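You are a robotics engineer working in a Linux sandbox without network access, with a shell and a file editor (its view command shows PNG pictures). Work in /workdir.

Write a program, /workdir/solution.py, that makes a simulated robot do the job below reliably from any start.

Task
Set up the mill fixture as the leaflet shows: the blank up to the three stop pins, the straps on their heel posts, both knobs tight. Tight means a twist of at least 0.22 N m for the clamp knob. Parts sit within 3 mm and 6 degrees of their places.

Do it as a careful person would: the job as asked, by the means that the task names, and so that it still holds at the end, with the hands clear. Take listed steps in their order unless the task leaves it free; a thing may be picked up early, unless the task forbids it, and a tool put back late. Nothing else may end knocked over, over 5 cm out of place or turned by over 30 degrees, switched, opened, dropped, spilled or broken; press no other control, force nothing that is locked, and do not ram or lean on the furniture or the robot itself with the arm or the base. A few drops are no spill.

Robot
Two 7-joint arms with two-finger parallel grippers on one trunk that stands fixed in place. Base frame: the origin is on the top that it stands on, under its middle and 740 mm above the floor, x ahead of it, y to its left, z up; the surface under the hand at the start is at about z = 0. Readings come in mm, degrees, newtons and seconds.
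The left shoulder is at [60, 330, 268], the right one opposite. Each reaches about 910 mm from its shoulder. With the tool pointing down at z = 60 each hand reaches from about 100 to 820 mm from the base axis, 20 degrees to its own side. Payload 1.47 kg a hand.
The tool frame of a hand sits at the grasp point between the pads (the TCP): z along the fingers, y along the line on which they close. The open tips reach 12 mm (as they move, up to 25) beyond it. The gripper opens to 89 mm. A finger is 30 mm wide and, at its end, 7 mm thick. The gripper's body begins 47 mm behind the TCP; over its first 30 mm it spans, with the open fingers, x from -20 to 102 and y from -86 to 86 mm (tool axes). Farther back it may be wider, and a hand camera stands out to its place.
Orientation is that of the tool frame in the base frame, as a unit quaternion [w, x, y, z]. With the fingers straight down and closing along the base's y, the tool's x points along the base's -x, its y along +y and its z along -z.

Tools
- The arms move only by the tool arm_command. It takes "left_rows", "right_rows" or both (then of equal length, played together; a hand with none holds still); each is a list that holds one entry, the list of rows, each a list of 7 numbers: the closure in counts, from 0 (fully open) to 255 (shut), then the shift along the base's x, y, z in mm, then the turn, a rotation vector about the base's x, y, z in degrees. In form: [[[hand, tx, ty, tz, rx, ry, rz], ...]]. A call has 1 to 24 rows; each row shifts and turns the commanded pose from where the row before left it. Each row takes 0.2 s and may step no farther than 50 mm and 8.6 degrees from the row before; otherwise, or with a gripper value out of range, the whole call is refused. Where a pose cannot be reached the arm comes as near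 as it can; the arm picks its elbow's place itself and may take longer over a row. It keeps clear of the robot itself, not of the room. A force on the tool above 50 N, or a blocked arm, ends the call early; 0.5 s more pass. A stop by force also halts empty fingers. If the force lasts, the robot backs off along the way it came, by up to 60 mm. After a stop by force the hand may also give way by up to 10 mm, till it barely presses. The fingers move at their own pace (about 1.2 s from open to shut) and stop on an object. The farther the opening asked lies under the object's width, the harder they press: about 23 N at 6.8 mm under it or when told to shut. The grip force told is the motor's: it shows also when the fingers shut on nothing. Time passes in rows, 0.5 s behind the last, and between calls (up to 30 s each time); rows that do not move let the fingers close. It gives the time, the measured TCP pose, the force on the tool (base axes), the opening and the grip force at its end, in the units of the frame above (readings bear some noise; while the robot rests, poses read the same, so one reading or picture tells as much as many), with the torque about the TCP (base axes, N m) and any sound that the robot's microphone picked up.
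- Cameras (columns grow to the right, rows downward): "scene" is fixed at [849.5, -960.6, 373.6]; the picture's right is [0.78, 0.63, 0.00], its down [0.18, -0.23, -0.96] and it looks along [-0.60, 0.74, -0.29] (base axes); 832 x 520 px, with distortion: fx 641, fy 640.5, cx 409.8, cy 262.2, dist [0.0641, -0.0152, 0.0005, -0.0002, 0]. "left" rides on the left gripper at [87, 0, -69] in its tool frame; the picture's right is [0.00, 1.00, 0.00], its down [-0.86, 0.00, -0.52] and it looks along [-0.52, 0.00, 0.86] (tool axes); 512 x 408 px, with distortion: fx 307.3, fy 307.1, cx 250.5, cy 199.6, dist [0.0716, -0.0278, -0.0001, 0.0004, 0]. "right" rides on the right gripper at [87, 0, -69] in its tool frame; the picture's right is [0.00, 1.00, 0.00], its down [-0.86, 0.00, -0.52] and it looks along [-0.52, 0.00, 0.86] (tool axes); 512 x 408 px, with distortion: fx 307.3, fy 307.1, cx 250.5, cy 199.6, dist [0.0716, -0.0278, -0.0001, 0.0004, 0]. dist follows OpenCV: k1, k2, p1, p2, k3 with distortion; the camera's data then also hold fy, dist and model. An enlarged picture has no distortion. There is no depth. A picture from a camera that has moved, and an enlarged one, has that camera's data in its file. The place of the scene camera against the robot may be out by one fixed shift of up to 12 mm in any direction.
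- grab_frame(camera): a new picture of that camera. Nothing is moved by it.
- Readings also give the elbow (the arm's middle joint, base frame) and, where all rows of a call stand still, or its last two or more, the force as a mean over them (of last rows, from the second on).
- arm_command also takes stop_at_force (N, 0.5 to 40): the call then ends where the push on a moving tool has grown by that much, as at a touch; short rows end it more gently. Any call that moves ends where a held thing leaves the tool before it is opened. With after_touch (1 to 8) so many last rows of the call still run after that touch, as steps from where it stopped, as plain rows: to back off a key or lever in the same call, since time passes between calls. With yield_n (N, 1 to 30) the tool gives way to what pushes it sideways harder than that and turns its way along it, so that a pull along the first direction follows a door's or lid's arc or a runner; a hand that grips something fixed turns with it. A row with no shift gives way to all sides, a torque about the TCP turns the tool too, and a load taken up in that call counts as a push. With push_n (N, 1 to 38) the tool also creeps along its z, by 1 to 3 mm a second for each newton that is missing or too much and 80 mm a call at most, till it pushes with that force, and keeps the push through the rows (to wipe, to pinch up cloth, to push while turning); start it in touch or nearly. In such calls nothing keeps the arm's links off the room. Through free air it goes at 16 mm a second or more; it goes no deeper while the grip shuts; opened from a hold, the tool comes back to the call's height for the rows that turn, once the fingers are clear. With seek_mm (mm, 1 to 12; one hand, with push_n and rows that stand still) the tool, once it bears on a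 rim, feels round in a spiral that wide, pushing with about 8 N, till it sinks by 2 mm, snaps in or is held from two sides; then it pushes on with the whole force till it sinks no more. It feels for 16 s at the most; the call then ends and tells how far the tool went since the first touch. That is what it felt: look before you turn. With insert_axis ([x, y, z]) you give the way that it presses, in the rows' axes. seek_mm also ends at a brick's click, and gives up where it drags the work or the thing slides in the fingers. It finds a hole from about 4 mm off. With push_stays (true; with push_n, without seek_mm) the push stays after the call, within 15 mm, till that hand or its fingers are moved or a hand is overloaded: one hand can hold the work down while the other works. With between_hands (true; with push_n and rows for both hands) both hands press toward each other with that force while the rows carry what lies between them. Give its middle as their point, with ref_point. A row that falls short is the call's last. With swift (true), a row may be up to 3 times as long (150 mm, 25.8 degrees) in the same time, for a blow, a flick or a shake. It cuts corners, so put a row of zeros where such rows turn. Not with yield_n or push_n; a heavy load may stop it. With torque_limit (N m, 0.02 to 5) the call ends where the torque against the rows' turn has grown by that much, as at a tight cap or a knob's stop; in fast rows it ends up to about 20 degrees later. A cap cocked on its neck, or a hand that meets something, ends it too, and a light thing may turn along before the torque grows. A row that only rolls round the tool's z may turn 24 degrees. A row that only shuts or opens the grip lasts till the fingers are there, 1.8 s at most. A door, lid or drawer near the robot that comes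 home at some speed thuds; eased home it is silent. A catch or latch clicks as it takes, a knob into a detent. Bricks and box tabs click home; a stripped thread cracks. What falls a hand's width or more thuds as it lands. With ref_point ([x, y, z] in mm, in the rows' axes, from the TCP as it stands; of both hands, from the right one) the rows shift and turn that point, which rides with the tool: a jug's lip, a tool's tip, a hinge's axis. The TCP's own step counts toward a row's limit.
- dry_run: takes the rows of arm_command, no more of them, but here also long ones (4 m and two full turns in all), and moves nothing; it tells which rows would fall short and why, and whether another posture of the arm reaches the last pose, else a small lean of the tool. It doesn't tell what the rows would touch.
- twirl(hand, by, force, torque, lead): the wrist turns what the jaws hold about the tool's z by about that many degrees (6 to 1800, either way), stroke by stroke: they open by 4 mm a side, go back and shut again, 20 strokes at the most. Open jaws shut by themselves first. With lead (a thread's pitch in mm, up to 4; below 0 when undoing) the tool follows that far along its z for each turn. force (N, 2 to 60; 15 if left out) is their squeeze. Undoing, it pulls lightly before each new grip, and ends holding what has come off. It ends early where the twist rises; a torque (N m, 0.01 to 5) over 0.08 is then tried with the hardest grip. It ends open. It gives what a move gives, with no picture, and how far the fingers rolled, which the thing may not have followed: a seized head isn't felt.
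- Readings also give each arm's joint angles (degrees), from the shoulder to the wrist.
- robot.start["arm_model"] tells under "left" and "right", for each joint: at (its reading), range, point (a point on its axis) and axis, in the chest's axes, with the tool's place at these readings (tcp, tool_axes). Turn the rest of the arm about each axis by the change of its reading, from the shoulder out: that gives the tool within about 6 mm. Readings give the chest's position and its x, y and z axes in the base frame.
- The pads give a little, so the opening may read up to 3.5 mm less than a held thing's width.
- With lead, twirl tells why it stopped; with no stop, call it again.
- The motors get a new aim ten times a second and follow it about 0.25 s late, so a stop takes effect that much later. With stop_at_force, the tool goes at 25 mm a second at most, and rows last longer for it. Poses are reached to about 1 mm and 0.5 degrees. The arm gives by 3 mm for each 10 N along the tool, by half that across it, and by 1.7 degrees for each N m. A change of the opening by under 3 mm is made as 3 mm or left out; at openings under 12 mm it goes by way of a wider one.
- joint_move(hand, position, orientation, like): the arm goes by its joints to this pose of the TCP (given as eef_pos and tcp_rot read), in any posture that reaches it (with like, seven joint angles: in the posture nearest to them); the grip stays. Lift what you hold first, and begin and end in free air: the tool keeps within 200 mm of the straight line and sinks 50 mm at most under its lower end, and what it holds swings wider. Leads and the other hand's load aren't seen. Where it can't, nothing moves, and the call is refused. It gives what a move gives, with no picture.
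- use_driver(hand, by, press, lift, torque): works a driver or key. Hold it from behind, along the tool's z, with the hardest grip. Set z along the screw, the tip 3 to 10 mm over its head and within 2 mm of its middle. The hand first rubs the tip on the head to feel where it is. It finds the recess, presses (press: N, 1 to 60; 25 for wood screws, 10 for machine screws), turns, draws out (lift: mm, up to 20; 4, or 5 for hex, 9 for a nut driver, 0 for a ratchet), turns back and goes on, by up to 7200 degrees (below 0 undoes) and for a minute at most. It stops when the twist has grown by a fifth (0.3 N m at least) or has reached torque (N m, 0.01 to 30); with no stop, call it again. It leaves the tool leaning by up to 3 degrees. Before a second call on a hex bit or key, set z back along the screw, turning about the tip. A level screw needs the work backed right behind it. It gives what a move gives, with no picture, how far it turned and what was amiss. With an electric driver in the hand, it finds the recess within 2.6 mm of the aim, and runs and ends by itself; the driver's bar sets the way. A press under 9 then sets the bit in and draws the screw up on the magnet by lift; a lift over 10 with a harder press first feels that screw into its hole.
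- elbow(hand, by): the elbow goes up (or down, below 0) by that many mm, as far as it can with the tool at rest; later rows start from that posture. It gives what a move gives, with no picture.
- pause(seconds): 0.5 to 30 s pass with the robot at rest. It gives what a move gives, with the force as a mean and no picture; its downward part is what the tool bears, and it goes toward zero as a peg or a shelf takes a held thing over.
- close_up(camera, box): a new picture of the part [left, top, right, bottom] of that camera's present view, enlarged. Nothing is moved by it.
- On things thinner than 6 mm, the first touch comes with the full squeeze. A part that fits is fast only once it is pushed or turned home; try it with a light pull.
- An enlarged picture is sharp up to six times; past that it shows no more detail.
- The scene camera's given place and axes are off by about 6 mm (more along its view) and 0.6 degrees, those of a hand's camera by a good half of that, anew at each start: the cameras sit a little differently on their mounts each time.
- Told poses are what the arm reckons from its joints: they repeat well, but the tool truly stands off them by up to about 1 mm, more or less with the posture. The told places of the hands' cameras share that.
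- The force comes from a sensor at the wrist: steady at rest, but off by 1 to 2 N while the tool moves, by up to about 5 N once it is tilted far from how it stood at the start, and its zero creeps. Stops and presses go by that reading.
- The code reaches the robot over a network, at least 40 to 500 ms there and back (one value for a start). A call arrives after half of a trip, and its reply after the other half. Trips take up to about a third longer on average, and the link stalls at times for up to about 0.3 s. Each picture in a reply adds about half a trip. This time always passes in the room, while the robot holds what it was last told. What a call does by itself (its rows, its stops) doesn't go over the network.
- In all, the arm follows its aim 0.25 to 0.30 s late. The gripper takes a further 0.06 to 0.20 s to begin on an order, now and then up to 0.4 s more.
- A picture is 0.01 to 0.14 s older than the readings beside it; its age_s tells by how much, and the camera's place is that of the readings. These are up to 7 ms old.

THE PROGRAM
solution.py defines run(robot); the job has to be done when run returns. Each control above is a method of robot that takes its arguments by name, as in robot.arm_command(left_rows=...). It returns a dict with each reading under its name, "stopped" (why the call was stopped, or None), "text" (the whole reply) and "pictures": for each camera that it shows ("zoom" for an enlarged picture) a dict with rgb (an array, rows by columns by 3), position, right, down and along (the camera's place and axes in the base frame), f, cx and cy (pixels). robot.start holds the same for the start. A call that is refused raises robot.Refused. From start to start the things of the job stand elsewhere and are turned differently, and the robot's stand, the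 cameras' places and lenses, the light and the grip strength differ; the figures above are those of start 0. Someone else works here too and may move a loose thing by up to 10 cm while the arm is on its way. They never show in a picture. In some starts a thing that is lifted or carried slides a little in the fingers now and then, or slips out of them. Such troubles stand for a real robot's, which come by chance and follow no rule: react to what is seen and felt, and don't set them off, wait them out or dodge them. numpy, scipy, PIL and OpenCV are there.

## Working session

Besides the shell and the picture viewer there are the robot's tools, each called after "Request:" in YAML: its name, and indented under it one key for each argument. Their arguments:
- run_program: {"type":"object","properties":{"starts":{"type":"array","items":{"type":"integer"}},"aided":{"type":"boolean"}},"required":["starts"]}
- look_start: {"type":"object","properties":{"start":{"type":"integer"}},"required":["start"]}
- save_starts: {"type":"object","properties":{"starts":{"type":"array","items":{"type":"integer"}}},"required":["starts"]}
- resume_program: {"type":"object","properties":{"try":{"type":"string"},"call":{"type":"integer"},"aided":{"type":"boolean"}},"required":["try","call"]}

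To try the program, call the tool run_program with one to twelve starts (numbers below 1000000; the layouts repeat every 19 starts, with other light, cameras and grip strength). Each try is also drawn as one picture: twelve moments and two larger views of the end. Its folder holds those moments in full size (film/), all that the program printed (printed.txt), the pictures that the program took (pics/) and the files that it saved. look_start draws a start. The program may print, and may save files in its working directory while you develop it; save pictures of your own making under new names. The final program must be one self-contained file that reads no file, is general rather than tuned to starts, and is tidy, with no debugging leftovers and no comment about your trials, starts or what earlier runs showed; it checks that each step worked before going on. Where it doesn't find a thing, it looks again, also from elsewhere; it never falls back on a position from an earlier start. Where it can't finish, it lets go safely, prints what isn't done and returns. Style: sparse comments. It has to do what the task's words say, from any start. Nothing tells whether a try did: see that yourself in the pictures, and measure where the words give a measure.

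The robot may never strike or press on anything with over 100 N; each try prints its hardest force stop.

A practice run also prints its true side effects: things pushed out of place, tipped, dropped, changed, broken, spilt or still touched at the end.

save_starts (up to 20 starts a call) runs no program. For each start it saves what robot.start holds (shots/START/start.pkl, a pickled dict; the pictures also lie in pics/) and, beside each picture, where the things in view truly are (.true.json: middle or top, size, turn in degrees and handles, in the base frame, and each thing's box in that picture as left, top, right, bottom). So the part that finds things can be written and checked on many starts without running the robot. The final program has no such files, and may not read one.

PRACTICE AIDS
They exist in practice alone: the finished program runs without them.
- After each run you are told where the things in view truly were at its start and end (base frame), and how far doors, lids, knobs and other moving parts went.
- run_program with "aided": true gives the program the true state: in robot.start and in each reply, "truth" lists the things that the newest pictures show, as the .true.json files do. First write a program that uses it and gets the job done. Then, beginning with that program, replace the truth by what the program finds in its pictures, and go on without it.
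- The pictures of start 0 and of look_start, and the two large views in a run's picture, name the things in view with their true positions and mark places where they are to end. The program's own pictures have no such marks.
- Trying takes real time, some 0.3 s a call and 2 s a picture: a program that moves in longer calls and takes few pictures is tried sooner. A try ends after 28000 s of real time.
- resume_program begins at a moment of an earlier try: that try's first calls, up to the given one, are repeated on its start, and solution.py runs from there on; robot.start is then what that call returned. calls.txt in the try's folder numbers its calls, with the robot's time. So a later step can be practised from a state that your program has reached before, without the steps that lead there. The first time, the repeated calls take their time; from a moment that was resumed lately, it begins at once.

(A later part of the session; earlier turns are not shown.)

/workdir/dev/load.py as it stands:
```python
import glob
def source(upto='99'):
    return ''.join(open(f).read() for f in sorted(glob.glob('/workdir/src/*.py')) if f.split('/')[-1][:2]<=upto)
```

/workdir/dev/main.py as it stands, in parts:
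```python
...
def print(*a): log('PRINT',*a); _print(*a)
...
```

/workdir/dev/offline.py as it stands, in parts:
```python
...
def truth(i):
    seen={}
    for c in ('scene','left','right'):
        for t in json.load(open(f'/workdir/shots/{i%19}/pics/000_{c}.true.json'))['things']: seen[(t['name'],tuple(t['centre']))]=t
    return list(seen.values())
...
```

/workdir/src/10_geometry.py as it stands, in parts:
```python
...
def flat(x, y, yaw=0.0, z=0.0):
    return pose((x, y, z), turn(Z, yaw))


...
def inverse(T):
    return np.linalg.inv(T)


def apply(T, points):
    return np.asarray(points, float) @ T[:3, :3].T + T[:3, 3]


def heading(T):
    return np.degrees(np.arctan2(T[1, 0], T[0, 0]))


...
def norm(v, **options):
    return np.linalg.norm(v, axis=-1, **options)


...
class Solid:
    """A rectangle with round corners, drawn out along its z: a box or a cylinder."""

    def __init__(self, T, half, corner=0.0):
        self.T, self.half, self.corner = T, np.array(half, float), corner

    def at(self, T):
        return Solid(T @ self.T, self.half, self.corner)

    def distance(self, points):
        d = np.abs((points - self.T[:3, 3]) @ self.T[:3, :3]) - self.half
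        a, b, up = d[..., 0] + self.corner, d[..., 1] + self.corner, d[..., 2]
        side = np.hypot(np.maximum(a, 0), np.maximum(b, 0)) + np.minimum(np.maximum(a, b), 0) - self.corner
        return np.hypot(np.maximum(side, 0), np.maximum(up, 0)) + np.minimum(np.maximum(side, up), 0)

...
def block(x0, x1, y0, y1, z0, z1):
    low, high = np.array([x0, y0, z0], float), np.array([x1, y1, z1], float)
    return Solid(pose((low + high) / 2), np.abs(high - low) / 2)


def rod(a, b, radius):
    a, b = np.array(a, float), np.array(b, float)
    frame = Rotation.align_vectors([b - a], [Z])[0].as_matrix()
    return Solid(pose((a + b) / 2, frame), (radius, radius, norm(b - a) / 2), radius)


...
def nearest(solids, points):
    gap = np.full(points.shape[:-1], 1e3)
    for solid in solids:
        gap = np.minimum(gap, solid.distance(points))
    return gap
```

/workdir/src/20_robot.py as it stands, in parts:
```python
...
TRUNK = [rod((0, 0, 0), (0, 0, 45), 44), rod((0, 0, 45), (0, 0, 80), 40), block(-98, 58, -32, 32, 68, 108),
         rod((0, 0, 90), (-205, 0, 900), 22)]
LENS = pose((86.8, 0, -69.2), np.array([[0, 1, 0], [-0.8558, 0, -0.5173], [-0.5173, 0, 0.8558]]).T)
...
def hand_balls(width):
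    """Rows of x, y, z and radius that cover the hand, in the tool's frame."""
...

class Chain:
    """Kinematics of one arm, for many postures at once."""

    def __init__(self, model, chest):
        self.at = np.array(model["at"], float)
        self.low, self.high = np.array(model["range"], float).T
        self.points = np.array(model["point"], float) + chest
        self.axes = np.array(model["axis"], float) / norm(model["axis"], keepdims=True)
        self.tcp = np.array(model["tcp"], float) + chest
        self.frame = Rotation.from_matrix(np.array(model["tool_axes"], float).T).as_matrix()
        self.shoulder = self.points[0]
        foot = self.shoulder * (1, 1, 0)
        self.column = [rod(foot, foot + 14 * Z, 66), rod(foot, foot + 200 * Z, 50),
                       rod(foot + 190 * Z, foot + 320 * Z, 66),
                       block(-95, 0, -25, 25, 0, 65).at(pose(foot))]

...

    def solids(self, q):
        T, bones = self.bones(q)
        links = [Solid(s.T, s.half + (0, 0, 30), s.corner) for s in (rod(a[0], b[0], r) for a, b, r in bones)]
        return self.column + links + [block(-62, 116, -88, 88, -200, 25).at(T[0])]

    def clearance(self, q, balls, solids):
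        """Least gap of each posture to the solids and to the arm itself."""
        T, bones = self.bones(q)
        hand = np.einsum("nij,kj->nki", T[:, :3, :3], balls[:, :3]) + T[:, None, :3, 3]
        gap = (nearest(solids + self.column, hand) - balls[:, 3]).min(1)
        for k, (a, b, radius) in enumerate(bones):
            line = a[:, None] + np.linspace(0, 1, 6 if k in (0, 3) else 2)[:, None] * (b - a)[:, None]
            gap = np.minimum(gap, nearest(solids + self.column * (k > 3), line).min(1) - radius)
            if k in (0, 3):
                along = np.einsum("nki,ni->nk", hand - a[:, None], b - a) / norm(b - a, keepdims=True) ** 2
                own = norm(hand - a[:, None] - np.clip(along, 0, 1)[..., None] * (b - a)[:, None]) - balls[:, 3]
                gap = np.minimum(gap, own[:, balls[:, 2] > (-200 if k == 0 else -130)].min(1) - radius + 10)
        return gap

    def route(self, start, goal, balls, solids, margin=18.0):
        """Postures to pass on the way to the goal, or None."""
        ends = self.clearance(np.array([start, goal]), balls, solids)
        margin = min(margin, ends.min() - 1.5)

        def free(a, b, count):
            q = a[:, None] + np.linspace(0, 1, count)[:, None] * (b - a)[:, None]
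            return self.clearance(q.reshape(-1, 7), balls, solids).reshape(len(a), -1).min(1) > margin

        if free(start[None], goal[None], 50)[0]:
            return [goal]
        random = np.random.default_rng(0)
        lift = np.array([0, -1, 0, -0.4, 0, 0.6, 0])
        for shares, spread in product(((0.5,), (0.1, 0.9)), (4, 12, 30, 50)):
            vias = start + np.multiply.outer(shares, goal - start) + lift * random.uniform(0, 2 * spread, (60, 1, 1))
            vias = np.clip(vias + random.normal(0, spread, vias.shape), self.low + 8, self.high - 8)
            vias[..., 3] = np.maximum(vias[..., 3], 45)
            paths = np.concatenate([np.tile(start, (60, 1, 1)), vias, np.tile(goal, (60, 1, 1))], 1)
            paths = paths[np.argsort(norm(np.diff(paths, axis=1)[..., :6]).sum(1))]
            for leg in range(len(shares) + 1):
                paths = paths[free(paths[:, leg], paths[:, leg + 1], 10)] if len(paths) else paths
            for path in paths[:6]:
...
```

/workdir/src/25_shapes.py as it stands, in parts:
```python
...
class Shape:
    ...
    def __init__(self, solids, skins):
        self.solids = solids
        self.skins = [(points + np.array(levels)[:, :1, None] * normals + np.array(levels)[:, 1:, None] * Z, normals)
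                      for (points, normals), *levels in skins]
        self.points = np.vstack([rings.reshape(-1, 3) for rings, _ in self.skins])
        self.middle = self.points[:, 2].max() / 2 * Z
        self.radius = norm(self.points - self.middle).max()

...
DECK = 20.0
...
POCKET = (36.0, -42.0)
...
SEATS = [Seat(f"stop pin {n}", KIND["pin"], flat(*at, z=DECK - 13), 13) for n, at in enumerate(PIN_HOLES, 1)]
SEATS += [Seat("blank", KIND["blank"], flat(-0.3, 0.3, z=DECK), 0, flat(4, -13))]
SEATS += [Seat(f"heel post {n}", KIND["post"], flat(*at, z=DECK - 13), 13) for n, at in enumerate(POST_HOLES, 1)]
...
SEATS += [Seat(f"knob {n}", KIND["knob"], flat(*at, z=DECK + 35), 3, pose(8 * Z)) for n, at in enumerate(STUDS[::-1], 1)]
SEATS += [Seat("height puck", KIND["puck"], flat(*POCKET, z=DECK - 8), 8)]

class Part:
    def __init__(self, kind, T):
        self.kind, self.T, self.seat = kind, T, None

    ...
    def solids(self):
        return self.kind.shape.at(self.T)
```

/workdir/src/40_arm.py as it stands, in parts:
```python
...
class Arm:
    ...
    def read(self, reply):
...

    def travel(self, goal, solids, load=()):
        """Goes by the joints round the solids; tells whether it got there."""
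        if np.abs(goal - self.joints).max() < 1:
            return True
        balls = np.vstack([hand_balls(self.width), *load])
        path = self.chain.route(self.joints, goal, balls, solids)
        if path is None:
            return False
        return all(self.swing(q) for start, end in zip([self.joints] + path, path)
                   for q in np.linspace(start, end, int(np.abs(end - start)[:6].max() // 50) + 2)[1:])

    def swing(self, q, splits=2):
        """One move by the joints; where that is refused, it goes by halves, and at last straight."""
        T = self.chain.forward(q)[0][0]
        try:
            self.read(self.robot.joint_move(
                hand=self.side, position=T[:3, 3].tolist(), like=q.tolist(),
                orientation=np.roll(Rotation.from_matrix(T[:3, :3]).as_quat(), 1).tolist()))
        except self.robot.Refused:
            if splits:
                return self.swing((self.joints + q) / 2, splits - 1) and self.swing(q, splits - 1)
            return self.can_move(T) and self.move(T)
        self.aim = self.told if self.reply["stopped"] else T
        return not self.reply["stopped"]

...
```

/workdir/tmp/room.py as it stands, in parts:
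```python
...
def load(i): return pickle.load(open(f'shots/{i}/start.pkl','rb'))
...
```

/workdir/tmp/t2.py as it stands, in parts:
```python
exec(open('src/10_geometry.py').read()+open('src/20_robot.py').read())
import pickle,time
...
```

```bash
cd /workdir; python3 - <<'E'
import json
d=json.load(open('shots/5/pics/000_scene.true.json'))
print(d.keys())
for t in d['things']: print({k:v for k,v in t.items() if k!='box'})
E
cat dev/dims.py | head -20; ls tmp | head -80
```

```text
dict_keys(['time_s', 'things'])
{'name': 'stop pin', 'centre': [241.0, -67.0, 16.0], 'size': [14.0, 14.0, 31.0], 'yaw': 172.0, 'tilt': 0, 'foot_top_z': [0.0, 31.0]}
{'name': 'stop pin', 'centre': [421.0, -4.0, 16.0], 'size': [14.0, 14.0, 31.0], 'yaw': 160.0, 'tilt': 0, 'foot_top_z': [0.0, 31.0]}
{'name': 'stop pin', 'centre': [188.0, -103.0, 16.0], 'size': [14.0, 14.0, 31.0], 'yaw': 115.0, 'tilt': 0, 'foot_top_z': [0.0, 31.0]}
{'name': 'heel post', 'centre': [537.0, -103.0, 23.0], 'size': [18.0, 18.0, 46.0], 'yaw': -53.0, 'tilt': 0, 'foot_top_z': [0.0, 46.0]}
{'name': 'heel post', 'centre': [311.0, 88.0, 23.0], 'size': [18.0, 18.0, 46.0], 'yaw': -161.0, 'tilt': 0, 'foot_top_z': [0.0, 46.0]}
{'name': 'aluminium blank', 'centre': [359.0, -359.0, 13.0], 'size': [80.0, 40.0, 25.0], 'yaw': 85.0, 'tilt': 0, 'foot_top_z': [0.0, 25.0]}
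{'name': 'strap clamp', 'centre': [643.0, -289.0, 5.0], 'size': [72.0, 24.0, 10.0], 'yaw': -119.0, 'tilt': 0, 'foot_top_z': [0.0, 10.0]}
{'name': 'strap clamp', 'centre': [606.0, -201.0, 5.0], 'size': [72.0, 24.0, 10.0], 'yaw': -28.0, 'tilt': 0, 'foot_top_z': [0.0, 10.0]}
{'name': 'height puck', 'centre': [462.0, -72.0, 19.0], 'size': [24.0, 24.0, 38.0], 'yaw': -30.0, 'tilt': 0, 'foot_top_z': [0.0, 38.0]}
{'name': 'clamp knob', 'centre': [412.0, -100.0, 12.0], 'size': [35.0, 36.0, 23.0], 'yaw': 115.0, 'tilt': 0, 'foot_top_z': [0.0, 23.0]}
{'name': 'clamp knob', 'centre': [508.0, -519.0, 12.0], 'size': [35.0, 36.0, 23.0], 'yaw': 40.0, 'tilt': 0, 'foot_top_z': [0.0, 23.0]}
{'name': 'fixture leaflet', 'centre': [625.0, -4.0, 133.0], 'size': [420.0, 193.0, 265.0], 'yaw': -46.0, 'tilt': 0, 'foot_top_z': [0.0, 265.0]}
{'name': 'pin rack', 'centre': [267.0, -1.0, 11.0], 'size': [200.0, 60.0, 22.0], 'yaw': -45.0, 'tilt': 0, 'foot_top_z': [0.0, 22.0]}
exec(open('/workdir/dev/offline.py').read())
from scipy.optimize import minimize
np.set_printoptions(precision=2)
def fitdims(views,make,p0,T0,names,yaw=False,free=(1,1,0)):
    n=len(p0)
    def poses(x): return [pose(np.r_[x[n+1+2*k:n+3+2*k],0])@T0@spin(Z,x[n]) for k in range(len(views))]
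    x=np.r_[p0,0,np.zeros(2*len(views))]
    for blur in (1.5,0.7):
        F=[]
        for v in views:
            a,d=v.slopes
            f=np.dstack([(a**2-d**2).mean(2),2*(a*d).mean(2)]); m=(a**2+d**2).mean(2)[...,None]
            F.append(cv2.GaussianBlur((f/(m+.01**2)**.65).astype(np.float32),(0,0),blur))
        def cost(x):
            S=make(*x[:n]); c=0
            for v,f,T in zip(views,F,poses(x)):
                p,nn=S.edges(T,v,1500)
                c-=np.mean(np.sum(sample(f,v.project(apply(T,p)))*np.c_[nn[:,0]**2-nn[:,1]**2,2*nn.prod(1)],1))
            return c+1e-3*np.sum((x[:n]-p0)**2)
        for st in (.3,.15,.07,.03):
cal0.pkl
chains.pkl
geo.pkl
geo.py
geo2.py
geo3.py
log.txt
m.png
m2.png
mont.py
ov.py
ov0.png
ov1.png
ov2.png
ov3.png
ov4.png
plates.pkl
room.py
t1.py
t2.py
t3.py
```

```bash
cd /workdir/tmp; cat room.py | head -40; python3 - <<'E'
import pickle
p=pickle.load(open('plates.pkl','rb')); print(type(p)); print(p if len(str(p))<1500 else str(p)[:1500])
E
python3 - <<'E'
exec(open('/workdir/dev/offline.py').read())
for k in range(19):
    L=[t for t in truth(k) if 'leaflet' in t['name']]; R=[t for t in truth(k) if 'rack' in t['name']]
    print(k,[(t['centre'][:2],t['yaw']) for t in L[:1]+R[:1]], sorted({t['name'] for t in truth(k)}-{'stop pin','heel post','aluminium blank','strap clamp','height puck','clamp knob','fixture leaflet','pin rack'}))
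E
```

```text
import pickle, numpy as np, cv2
def load(i): return pickle.load(open(f'shots/{i}/start.pkl','rb'))
def ray(p,uv):
    K=np.array([[p['f'],0,p['cx']],[0,p.get('fy',p['f']),p['cy']],[0,0,1]])
    n=cv2.undistortPoints(np.array(uv,float).reshape(-1,1,2),K,np.array(p.get('dist',[0]*5),float))[:,0]
    R=np.array([p['right'],p['down'],p['along']])
    return np.c_[n,np.ones(len(n))]@R
def hit(p,uv,z):
    d=ray(p,uv); c=np.array(p['position']); return c+d*((z-c[2])/d[:,2])[:,None]
def proj(p,X):
    K=np.array([[p['f'],0,p['cx']],[0,p.get('fy',p['f']),p['cy']],[0,0,1]])
    R=np.array([p['right'],p['down'],p['along']])
    Y=(np.array(X,float).reshape(-1,3)-p['position'])@R.T
    return cv2.projectPoints(Y,np.zeros(3),np.zeros(3),K,np.array(p.get('dist',[0]*5),float))[0][:,0]
def tf(X,rack,yaw):
    a=np.radians(yaw); u=np.array([np.cos(a),np.sin(a)]); v=np.array([-u[1],u[0]])
    d=np.array(X)[...,:2]-rack; return np.stack([d@u,d@v],-1).round()
if __name__=='__main__':
    p=load(16)['pictures']['scene']
    print('table corners',tf(hit(p,[[535,83],[310,96],[215,400],[760,515]],0),[635,369],-135))
    print('floor/wall',tf(hit(p,[[185,215],[228,211]],-740),[635,369],-135))
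    p=load(11)['pictures']['scene']
    print('floor/wall',tf(hit(p,[[10,352],[120,335],[235,322]],-740),[494,228],-135))
    print('table',tf(hit(p,[[222,162],[275,510],[400,152]],0),[494,228],-135))
    p=load(2)['pictures']['scene']
    print('table',tf(hit(p,[[0,412],[770,133],[540,515],[110,518]],0),[567,352],-137))
    p=load(6)['pictures']['scene']
    print('floor/wall far',tf(hit(p,[[680,238],[825,245]],-740),[564,369],-135))
    for i,rk,y in ((0,[267,-72],-45),(5,[267,-1],-45),(1,[564,369],-135),(4,[635,369],-135),(9,[564,298],-135),(10,[494,228],-135),(13,[288,310],-90),(15,[288,410],-90)):
        print(i,'bases',tf([[60,330],[0,0],[60,-330]],rk,y).tolist())
    ims=[]
    for i in (0,6,10,11,14,15):
        p=load(i)['pictures']['scene']; im=p['rgb'][:,:,::-1].copy()
        for z in range(0,700,50):
            for x,col in ((0,(0,255,0)),(-50,(0,0,255)),(-100,(255,0,0))):
                u=proj(p,[x,0,z])[0]; cv2.circle(im,tuple(int(a) for a in u),2,col,-1)
        ims.append(im)
    cv2.imwrite('tmp/m.png',np.vstack([np.hstack(ims[k:k+2]) for k in (0,2,4)]))
<class 'dict'>
{0: array([[   0.70836816,    0.70584315,    0.        ,  414.69519685],
       [  -0.70584315,    0.70836816,    0.        , -286.32808436],
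       [   0.        ,    0.        ,    1.        ,    0.        ],
       [   0.        ,    0.        ,    0.        ,    1.        ]]), 1: array([[ -0.70629867,   0.70791397,   0.        , 338.27316049],
       [ -0.70791397,  -0.70629867,   0.        , 220.32004092],
       [  0.        ,   0.        ,   1.        ,   0.        ],
       [  0.        ,   0.        ,   0.        ,   1.        ]]), 2: array([[-7.10166281e-01,  7.04033985e-01,  0.00000000e+00,
         3.45883830e+02],
       [-7.04033985e-01, -7.10166281e-01,  0.00000000e+00,
         2.23922758e+02],
       [ 0.00000000e+00,  0.00000000e+00,  1.00000000e+00,
         1.77635684e-15],
       [ 0.00000000e+00,  0.00000000e+00,  0.00000000e+00,
         1.00000000e+00]]), 3: array([[-7.07913386e-01,  7.06299255e-01,  0.00000000e+00,
         4.20864552e+02],
       [-7.06299255e-01, -7.07913386e-01,  0.00000000e+00,
         2.26081558e+02],
       [ 0.00000000e+00,  0.00000000e+00,  1.00000000e+00,
         1.77635684e-15],
       [ 0.00000000e+00,  0.00000000e+00,  0.00000000e+00,
         1.00000000e+00]]), 4: array([[ -0.70230172,   0.71187941,   0.        , 409.26241189],
       [ -0.71187941,  -0.70230172,   0.        , 214.71903076],
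       [  0.        ,   0.        ,   1.        ,   0.        ],
       [  0.        ,   0.        ,   0.        ,   1.        ]])
0 [([627.0, -99.0], -43.0), ([267.0, -72.0], -45.0)] []
1 [([513.0, -23.0], -133.0), ([564.0, 369.0], -135.0)] []
2 [([605.0, 36.0], -134.0), ([567.0, 352.0], -137.0)] []
3 [([531.0, -2.0], -127.0)] []
4 [([512.0, -36.0], -133.0), ([635.0, 369.0], -135.0)] []
5 [([625.0, -4.0], -46.0), ([267.0, -1.0], -45.0)] []
6 [([461.0, 54.0], -137.0), ([564.0, 369.0], -135.0)] []
7 [([534.0, -23.0], -129.0)] []
8 [([568.0, -30.0], -135.0), ([635.0, 369.0], -135.0)] []
9 [([591.0, -47.0], -129.0), ([564.0, 298.0], -135.0)] []
10 [([567.0, -57.0], -136.0), ([494.0, 228.0], -135.0)] []
11 [([520.0, -80.0], -131.0), ([494.0, 228.0], -135.0)] []
12 [([556.0, -82.0], -130.0), ([564.0, 298.0], -135.0)] []
13 [([517.0, 148.0], -90.0), ([288.0, 310.0], -90.0)] ['reel of wire']
14 [([536.0, -1.0], -48.0)] []
15 [([534.0, 115.0], -91.0), ([288.0, 410.0], -90.0)] []
16 [([654.0, 38.0], -126.0), ([635.0, 369.0], -135.0)] []
17 [([546.0, -61.0], -126.0), ([494.0, 228.0], -135.0)] []
18 [([522.0, -105.0], -128.0), ([564.0, 298.0], -135.0)] []
```

```bash
cd /workdir; python3 tmp/room.py; python3 - <<'E'
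exec(open('/workdir/dev/offline.py').read())
for d in sorted(glob.glob('/workdir/runs/00[89]_*'),key=lambda d:int(d.split('start')[1])):
    P,L,le,parts=pickle.load(open(d+'/bench.pkl','rb'))
    k=int(d.split('start')[1]); s=pickle.load(open(f'shots/{k}/start.pkl','rb'))
    I=inverse(P)
    print(k,round(heading(P)),'base',apply(I,[0,0,0])[:2].round(),'L',apply(I,[60,330,0])[:2].round(),'R',apply(I,[60,-330,0])[:2].round(),'elbows',apply(I,s['left_elbow']).round(),apply(I,s['right_elbow']).round(),'tcp',apply(I,s['left_eef_pos']).round(),apply(I,s['right_eef_pos']).round())
E
```

```text
table corners [[-504.  410.]
 [-536. -263.]
 [ 373. -446.]
 [ 671.  389.]]
floor/wall [[-852. -921.]
 [-851. -739.]]
floor/wall [[ -848. -1179.]
 [ -835.  -850.]
 [ -794.  -478.]]
table [[-488. -435.]
 [ 590. -444.]
 [-419.   14.]]
table [[-509.  328.]
 [ 990. -443.]
 [ -79. -497.]
 [-505.   33.]]
floor/wall far [[ 4698.  -793.]
 [ 4736. -1709.]]
0 bases [[-431.0, 138.0], [-240.0, -138.0], [36.0, -329.0]]
5 bases [[-380.0, 88.0], [-190.0, -188.0], [86.0, -379.0]]
1 bases [[384.0, -329.0], [660.0, -138.0], [851.0, 138.0]]
4 bases [[434.0, -379.0], [710.0, -188.0], [901.0, 88.0]]
9 bases [[334.0, -379.0], [610.0, -188.0], [800.0, 88.0]]
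10 bases [[235.0, -379.0], [511.0, -188.0], [701.0, 88.0]]
13 bases [[-20.0, -228.0], [310.0, -288.0], [640.0, -228.0]]
15 bases [[80.0, -228.0], [410.0, -288.0], [740.0, -228.0]]
0 -45 base [-500.  -86.] L [-690.  191.] R [-225. -278.] elbows [-656.  182.  564.] [-266. -248.  561.] tcp [-240.  102.  373.] [ 153. -194.  374.]
1 -135 base [399. -91.] L [ 123. -280.] R [592. 184.] elbows [  70. -470.  492.] [479. 224. 542.] tcp [-63. -82. 352.] [ 56. 280. 290.]
2 -135 base [400. -91.] L [ 123. -280.] R [593. 183.] elbows [ 257. -251.  532.] [488. 198. 547.] tcp [-149. -125.  328.] [ 62. 225. 286.]
3 -135 base [ 450. -138.] L [ 174. -329.] R [640. 138.] elbows [ 258. -312.  553.] [535. 153. 546.] tcp [-161. -262.  359.] [109. 175. 290.]
4 -136 base [ 452. -133.] L [ 179. -327.] R [640. 146.] elbows [ 224. -300.  561.] [545. 162. 550.] tcp [-192. -214.  357.] [122. 191. 350.]
5 -45 base [-449. -140.] L [-642.  134.] R [-172. -329.] elbows [-558.  151.  553.] [-290. -281.  537.] tcp [-134.  198.  275.] [ 122. -172.  309.]
6 -135 base [400. -90.] L [ 123. -280.] R [592. 185.] elbows [ 238. -239.  540.] [483. 199. 544.] tcp [-169. -131.  357.] [ 57. 221. 315.]
7 -135 base [ 450. -138.] L [ 175. -329.] R [641. 138.] elbows [ 310. -297.  531.] [541. 153. 548.] tcp [-102. -214.  351.] [118. 184. 344.]
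8 -135 base [ 450. -138.] L [ 175. -329.] R [641. 138.] elbows [ 265. -275.  546.] [539. 153. 547.] tcp [-155. -201.  307.] [112. 178. 280.]
9 -135 base [ 348. -139.] L [  72. -329.] R [541. 135.] elbows [ 133. -323.  559.] [507. 201. 556.] tcp [-285. -235.  305.] [106.  71. 372.]
10 -135 base [ 249. -138.] L [ -27. -328.] R [441. 137.] elbows [  73. -293.  546.] [330. 150. 544.] tcp [-328. -161.  354.] [-96. 169. 327.]
```

View /workdir/tmp/m.png

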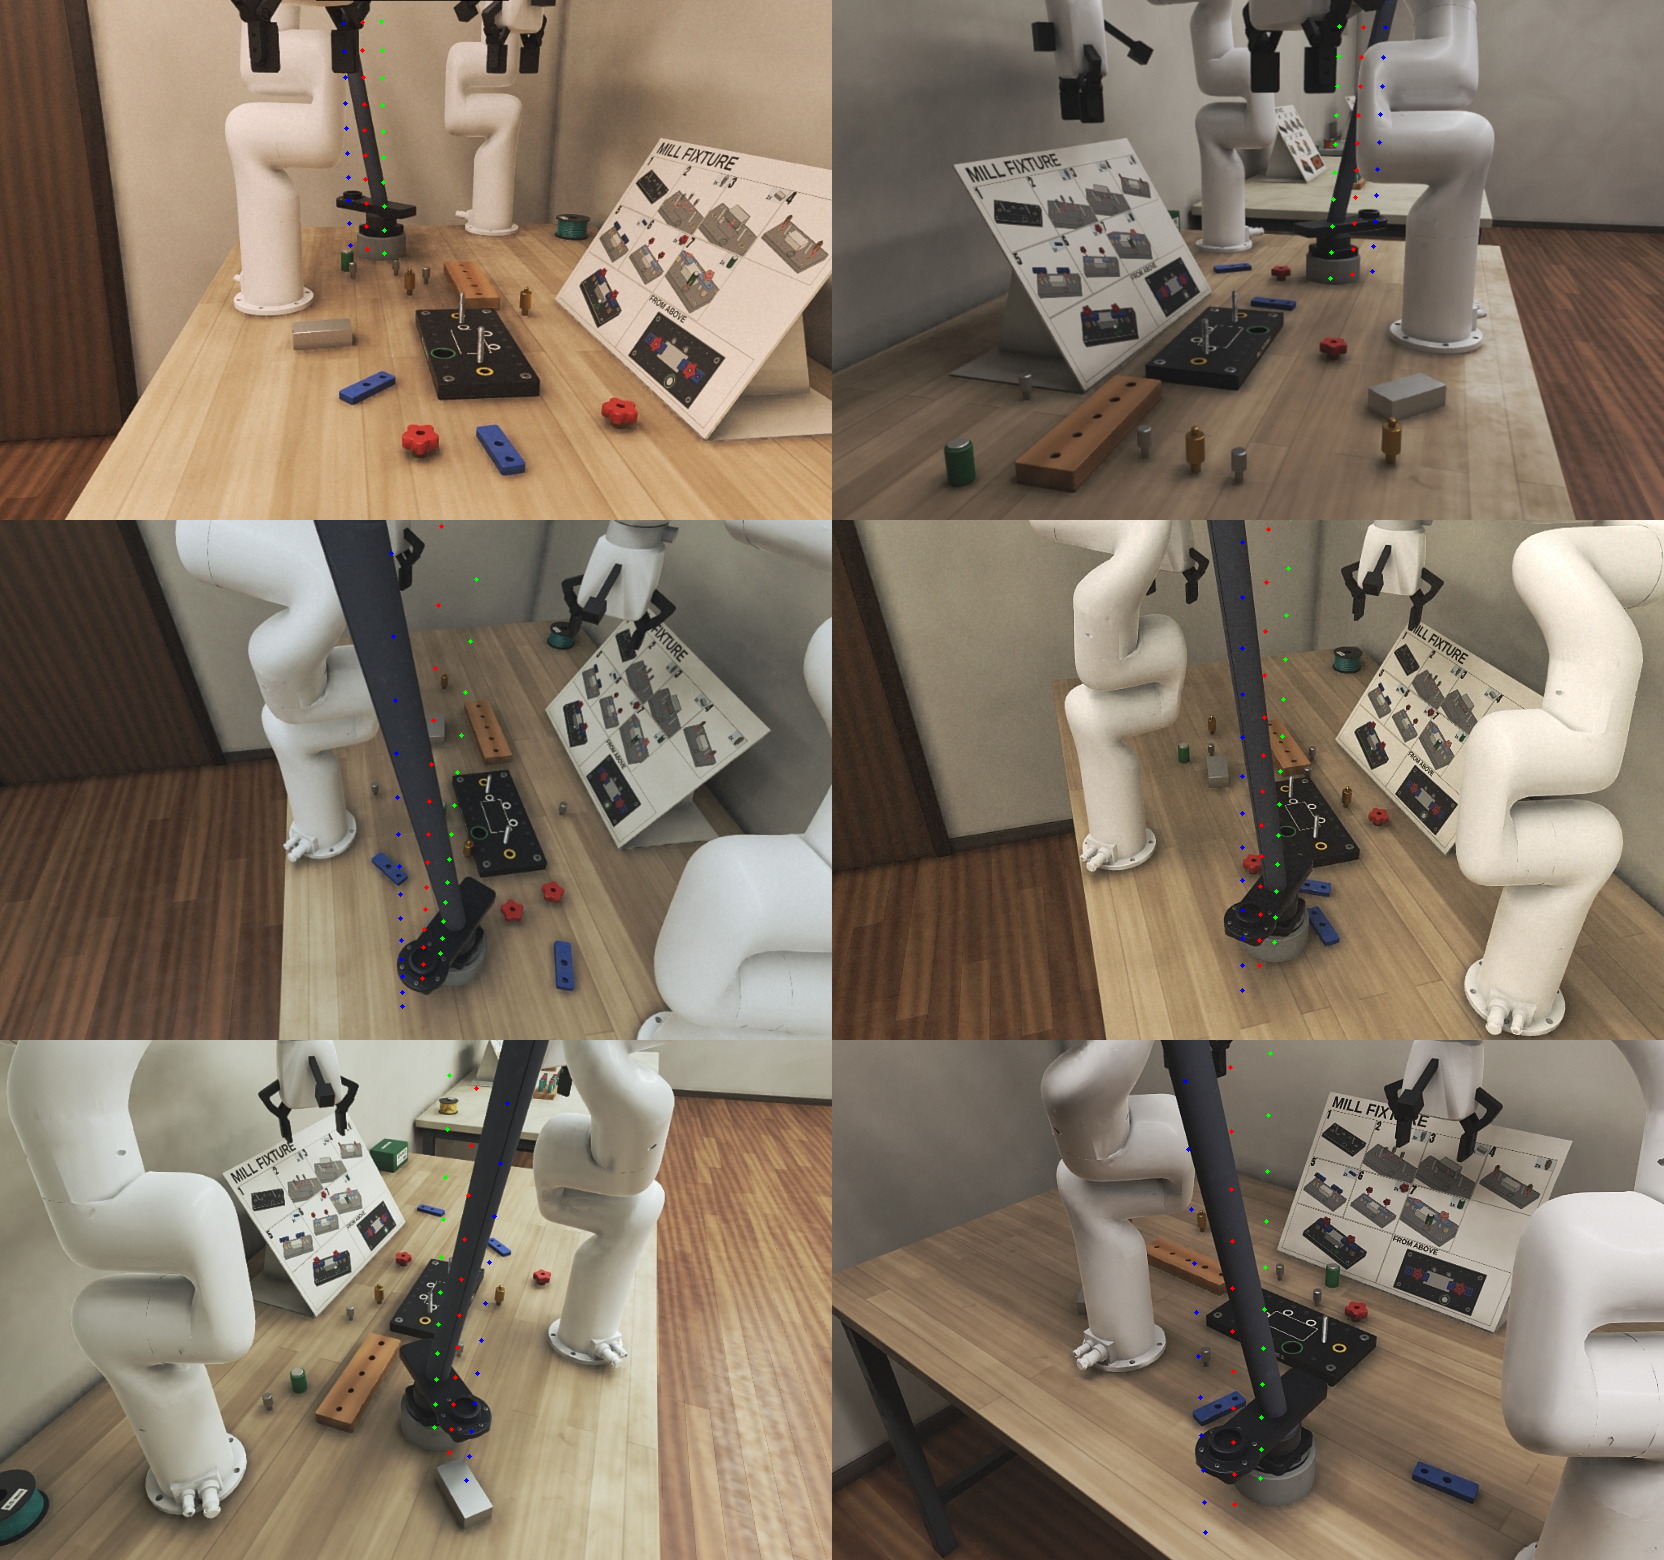

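```bash
cd /workdir; grep -n "out of reach\|PRINT\|REFUSED\|take " runs/018_start7/log.txt | cut -c1-520 | head -24; python3 - <<'E'
import pickle
s=pickle.load(open('shots/7/start.pkl','rb')); print(s['arm_model']['left']); print([k for k in s.keys()])
E
```

```text
17:[25 z5 t36 r29] take st0<317.3 284.7 41.0 y-15.1 z(-0.00 0.00 -1.00)> -> None
32:[57 z12 t88 r83] take st12<464.3 361.3 41.0 y75.1 z(-0.00 -0.00 -1.00)> -> None
42:[86 z19 t132 r121] take st3<568.0 233.4 27.5 y138.6 z(0.00 -0.00 -1.00)> -> None
50:[110 z23 t170 r159] take st16<272.5 -63.4 27.8 y-131.3 z(-0.57 -0.65 -0.50)> -> None
51:[111 z23 t170 r159] REFUSED joint_move it found no way there; nothing moved [424. 205. 148.] [  4.  -6.   0. 141.  36.  56.  56.] from [[34, 12, 3, 133, 68, 67, -142], [0, -50, 0, 120, 0, 110, 0]]
66:[145 z30 t226 r217] take st8<718.9 578.3 26.4 y-37.1 z(-0.00 0.00 -1.00)> -> None
78:[187 z38 t288 r277] take st0<584.0 441.1 42.0 y9.3 z(-0.00 -0.00 -1.00)> -> None
89:[218 z45 t332 r319] take st19<670.0 397.6 27.7 y-44.6 z(0.62 -0.61 -0.50)> -> None
104:[254 z52 t381 r372] take st1<294.4 33.4 26.9 y-110.7 z(0.00 0.00 -1.00)> -> None
111:[273 z56 t408 r409] REFUSED joint_move it found no way there; nothing moved [234. 275. 131.] [74. 36.  0. 82. -0. 62. -9.] from [[-59, -50, 0, 120, 0, 110, 0], [37, -7, 0, 101, 0, 86, -4]]
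114:[278 z57 t414 r414]   text arm_command left_gripper_width: 33.6 | right_gripper_width: 33.6 | right hand out of reach, approached as far as the arm can: row 1 (row 1: the arm would meet the other arm; short by 30.0 mm and 0.0 degrees)
115:[278 z57 t414 r414] take st0<233.6 275.5 26.9 y83.1 z(-0.00 -0.00 -1.00)> TROUBLE something is in the way to the strap
116:[278 z57 t414 r414] PRINT strap 2: something is in the way to the strap
119:[282 z58 t418 r416]   text arm_command left_gripper_width: 33.6 | right_gripper_width: 33.6 | right hand out of reach, approached as far as the arm can: row 1 (row 1: the arm would meet the other arm; short by 29.0 mm and 0.0 degrees)
120:[282 z58 t418 r416] take st0<232.2 274.7 26.9 y83.5 z(-0.00 -0.00 -1.00)> TROUBLE something is in the way to the strap
121:[282 z58 t418 r416] PRINT strap 2: something is in the way to the strap
124:[286 z59 t421 r420]   text arm_command left_gripper_width: 33.6 | right_gripper_width: 33.6 | right hand out of reach, approached as far as the arm can: row 1 (row 1: the arm would meet the other arm; short by 30.0 mm and 0.0 degrees)
125:[286 z59 t421 r420] take st0<232.5 274.8 26.9 y83.5 z(-0.00 -0.00 -1.00)> TROUBLE something is in the way to the strap
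126:[286 z59 t421 r420] PRINT strap 2: something is in the way to the strap
129:[290 z60 t424 r422]   text arm_command left_gripper_width: 33.6 | right_gripper_width: 33.6 | right hand out of reach, approached as far as the arm can: row 1 (row 1: the arm would meet the other arm; short by 30.0 mm and 0.0 degrees)
130:[290 z60 t424 r422] take st0<232.6 274.9 26.9 y83.5 z(-0.00 -0.00 -1.00)> TROUBLE something is in the way to the strap
131:[290 z60 t424 r422] PRINT strap 2: something is in the way to the strap
134:[294 z61 t427 r425]   text arm_command left_gripper_width: 33.6 | right_gripper_width: 33.6 | right hand out of reach, approached as far as the arm can: row 1 (row 1: the arm would meet the other arm; short by 30.0 mm and 0.0 degrees)
135:[294 z61 t427 r425] take st0<232.6 274.9 26.9 y83.6 z(-0.00 -0.00 -1.00)> TROUBLE something is in the way to the strap
{'at': [-50.99, -37.3, 19.42, 127.27, 11.63, 88.43, 144.38], 'range': [[-175.0, 175.0], [-116.0, 118.0], [-175.0, 175.0], [-3.0, 181.0], [-175.0, 175.0], [-95.0, 178.0], [-175.0, 175.0]], 'point': [[60.0, 330.0, 0.0], [60.0, 330.0, 0.0], [-51.8, 192.0, 233.1], [-13.4, 211.6, 263.1], [275.6, 399.7, 329.8], [275.6, 399.7, 329.8], [337.4, 444.0, 232.8]], 'axis': [[0.0, 0.0, -1.0], [-0.777, 0.6295, 0.0], [0.3815, 0.4709, -0.7955], [-0.5664, 0.7991, 0.2015], [-0.8124, -0.5825, 0.0269], [-0.5827, 0.8127, -0.0001], [-0.0005, -0.0002, 1.0]], 'slides': [False, False, False, False, False, False, False], 'tcp': [337.5, 444.0, 83.0], 'tool_axes': [[-1.0, -0.0004, -0.0005], [-0.0004, 1.0, 0.0002], [0.0005, 0.0002, -1.0]]}
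['stopped', 'text', 'time', 'left_eef_pos', 'left_tcp_rot', 'left_wrist_force', 'left_moment', 'left_gripper_width', 'left_grasp_force', 'left_joint angles', 'left_elbow', 'right_eef_pos', 'right_tcp_rot', 'right_wrist_force', 'right_moment', 'right_gripper_width', 'right_grasp_force', 'right_joint angles', 'right_elbow', 'chest position', 'chest axes', 'pictures', 'arm_model']
```

```bash
cd /workdir; for r in 016_start1 018_start5 018_start7; do grep -n -B3 -A2 "pushed" runs/$r/log.txt | cut -c1-220; done; awk '{print $4}' runs/018_start5/calls.txt | head -520 | sort | uniq -c
```

```text
55-[135 z28 t220 r199]    regard <-0.1 -0.6 26.8 y179.8 z(0.00 -0.00 -1.00)> 0.9319019013345987 <-0.1 -0.6 26.9 y179.7 z(-0.00 -0.00 -1.00)> 0.9426834763193007
56-[141 z29 t228 r208] press <409.0 -232.5 19.4 y135.3 z(0.00 0.00 1.00)> 20.00 -> 0.09
57-[149 z30 t244 r220]   stopped arm_command stopped in row 17 (right hand): touch
58:[151 z30 t248 r226] pushed <-5.1 18.9 44.5 y-0.0 z(-0.00 -0.00 -1.00)> [ 1.5 -3.8 -0.1]
59-[153 z31 t250 r228] offset blank <2.4 0.6 0.0 y0.0 z(0.00 0.00 1.00)> 0.8742617053205971
60-[153 z31 t250 r228] PRINT blank: the blank is not up to the pins
61-[160 z32 t264 r239]   stopped arm_command stopped in row 17 (right hand): touch
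62:[162 z32 t268 r245] pushed <-3.9 19.1 44.2 y-0.3 z(0.00 -0.01 -1.00)> [ 1.8 -4.4  0.2]
63-[164 z33 t270 r247] offset blank <0.7 0.6 0.0 y0.1 z(0.00 0.00 1.00)> 0.8800559680699177
64-[165 z33 t272 r248] fill blank -> None
68-[152 z32 t236 r230]    regard <-0.6 0.1 27.4 y-180.0 z(0.01 0.01 -1.00)> 0.9070149279192198 <-0.6 0.1 27.5 y-180.0 z(0.01 0.01 -1.00)> 0.9041909394108439
69-[158 z33 t243 r238] press <404.5 227.3 19.7 y-135.1 z(0.00 0.00 1.00)> 20.00 -> 0.04
70-[166 z34 t258 r251]   stopped arm_command stopped in row 17 (left hand): touch
71:[168 z34 t262 r257] pushed <-4.7 19.2 44.3 y180.0 z(0.00 0.00 -1.00)> [ 1.8 -3.5 -1. ]
72-[170 z35 t263 r259] offset blank <0.9 0.4 0.0 y-0.3 z(0.00 0.00 1.00)> 0.7946215442279462
73-[171 z35 t265 r261] fill blank -> None
    337 arm_command
     87 close_up
     47 joint_move
     34 pause
     15 twirlgrep: runs/016_start1/log.txt: No such file or directory
```

```bash
cd /workdir; cp -r src tmp/src_018; python3 - <<'E'
import re
def sub(f,a,b,n=1):
    s=open(f).read(); assert s.count(a)>=1,(f,a); s=s.replace(a,b) if n==0 else s.replace(a,b,n); open(f,'w').write(s)
f='src/10_geometry.py'
sub(f,'''    def __init__(self, T, half, corner=0.0):
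        self.T, self.half, self.corner = T, np.array(half, float), corner

    def at(self, T):
        return Solid(T @ self.T, self.half, self.corner)
''','''    def __init__(self, T, half, corner=0.0, berth=18.0):
        self.T, self.half, self.corner, self.berth = T, np.array(half, float), corner, berth

    def at(self, T):
        return Solid(T @ self.T, self.half, self.corner, self.berth)

    def shunned(self, berth):
        """The same solid, for a passing arm to keep that far from."""
        return Solid(self.T, self.half, self.corner, berth)
''')
f='src/20_robot.py'
sub(f,'''         rod((0, 0, 90), (-205, 0, 900), 22)]''','''         rod((0, 0, 90), (-205, 0, 900), 22).shunned(55)]''')
sub(f,'''rod(foot + 190 * Z, foot + 320 * Z, 66),''','''rod(foot + 190 * Z, foot + 320 * Z, 66).shunned(85),''')
s=open(f).read()
i=s.index('    def solids(self, q):')
s=s[:i]+'''    def solids(self, q):
        T, bones = self.bones(q)
        links = [Solid(s.T, s.half + (0, 0, 30), s.corner) for s in (rod(a[0], b[0], r) for a, b, r in bones)]
        return self.column + [s.shunned(70) for s in links + [block(-62, 116, -88, 88, -200, 25).at(T[0])]]

    def gaps(self, q, balls, solids):
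        """Each posture's gap to each of the solids, and last to the arm itself."""
        T, bones = self.bones(q)
        hand = np.einsum("nij,kj->nki", T[:, :3, :3], balls[:, :3]) + T[:, None, :3, 3]
        counts = [6, 2, 2, 6, 2, 2]
        points = np.hstack([np.linspace(a, b, count, axis=1) for (a, b, _), count in zip(bones, counts)] + [hand])
        radii = np.r_[np.repeat([radius for *_, radius in bones], counts), balls[:, 3]]
        own = (nearest(self.column, points[:, 16:]) - radii[16:]).min(1)
        for (a, b, radius), outer in ((bones[0], balls[:, 2] > -200), (bones[3], balls[:, 2] > -130)):
            along = np.einsum("nki,ni->nk", hand - a[:, None], b - a) / norm(b - a, keepdims=True) ** 2
            gap = norm(hand - a[:, None] - np.clip(along, 0, 1)[..., None] * (b - a)[:, None]) - balls[:, 3]
            own = np.minimum(own, gap[:, outer].min(1) - radius + 10)
        return np.stack([(solid.distance(points) - radii).min(1) for solid in solids] + [own], 1)

    def clearance(self, q, balls, solids):
        return self.gaps(q, balls, solids).min(1)

    def crowding(self, q, balls, solids):
        """How far each posture comes inside the berths of the solids."""
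        return (berths(solids) - self.gaps(q, balls, solids)).max(1)

    def route(self, start, goal, balls, solids):
        """Postures to pass on the way to the goal, or None."""
        ends = self.gaps(np.array([start, goal]), balls, solids).min(0) - 1.5

        def free(a, b, count):
            gaps = self.gaps(np.linspace(a, b, count, axis=1).reshape(-1, 7), balls, solids)
            return (gaps > need).reshape(len(a), -1).all(1)

        random = np.random.default_rng(0)
        lift = np.array([0, -1, 0, -0.4, 0, 0.6, 0])
        for share, shares, spread in product((1, 0.5), ((0.5,), (0.1, 0.9)), (4, 12, 28)):
            need = np.minimum(share * berths(solids), ends)
            if free(start[None], goal[None], 50)[0]:
                return [goal]
            vias = start + np.multiply.outer(shares, goal - start) + lift * random.uniform(0, 2 * spread, (80, 1, 1))
            vias = np.clip(vias + random.normal(0, spread, vias.shape), self.low + 8, self.high - 8)
            vias[..., 3] = np.maximum(vias[..., 3], 45)
            paths = np.concatenate([np.tile(start, (80, 1, 1)), vias, np.tile(goal, (80, 1, 1))], 1)
            paths = paths[np.argsort(norm(np.diff(paths, axis=1)[..., :6]).sum(1))]
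            for leg in range(len(shares) + 1):
                paths = paths[free(paths[:, leg], paths[:, leg + 1], 10)] if len(paths) else paths
            for path in paths[:6]:
                if free(path[:-1], path[1:], 40).all():
                    return list(path[1:])
        return None


'''
s=s.replace('''class Chain:''','''def berths(solids):
    """How far a passing arm keeps from each of the solids, and last from itself."""
    return np.array([solid.berth for solid in solids] + [30.0])


class Chain:''')
open(f,'w').write(s)

f='src/25_shapes.py'
sub(f,'flat(*POCKET, z=DECK - 8), 8)','flat(*POCKET, z=DECK - 16), 16)')
sub(f,'0, flat(4, -13))','0, flat(3, -13))')

f='src/40_arm.py'
s=open(f).read()
i=s.index('    def travel(self'); j=s.index('    def swing(self')
s=s[:i]+'''    def travel(self, goal, solids, load=(), tries=3):
        """Goes by the joints round the solids; tells whether it got there."""
        if np.abs(goal - self.joints).max() < 1:
            return True
        path = self.chain.route(self.joints, goal, np.vstack([hand_balls(self.width), *load]), solids)
        if path is None:
            return False
        steps = [q for start, end in zip([self.joints] + path, path)
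                 for q in np.linspace(start, end, int(np.abs(end - start)[:6].max() // 50) + 2)[1:]]
        for q in steps[:-1]:
            if not self.swing(q):
                return False
            if np.abs(q - self.joints).max() > 20:
                return tries > 1 and self.travel(goal, solids, load, tries - 1)
        return self.swing(goal)

'''+s[j:]
open(f,'w').write(s)
E
grep -n "clearance\|\.route(" src/*.py | cut -c1-170
```

```text
src/20_robot.py:133:    def clearance(self, q, balls, solids):
src/40_arm.py:43:        path = self.chain.route(self.joints, goal, np.vstack([hand_balls(self.width), *load]), solids)
src/50_bench.py:33:        room = arm.chain.clearance(q, balls, solids) if len(q) else np.zeros(0)
src/50_bench.py:44:            return arm.chain.clearance(way[2:], balls, other.chain.solids(q)).min()
src/50_bench.py:48:            parks = parks[other.chain.clearance(parks, balls, solids) > 15]
src/60_planning.py:78:    room = np.minimum(room, arm.chain.clearance(low, balls[balls[:, 3] > 20], fixed))
src/80_job.py:101:        room = arm.chain.clearance(arm.joints + np.outer(rolls - arm.joints[6], np.eye(7)[6]), balls[balls[:, 3] > 15],
```

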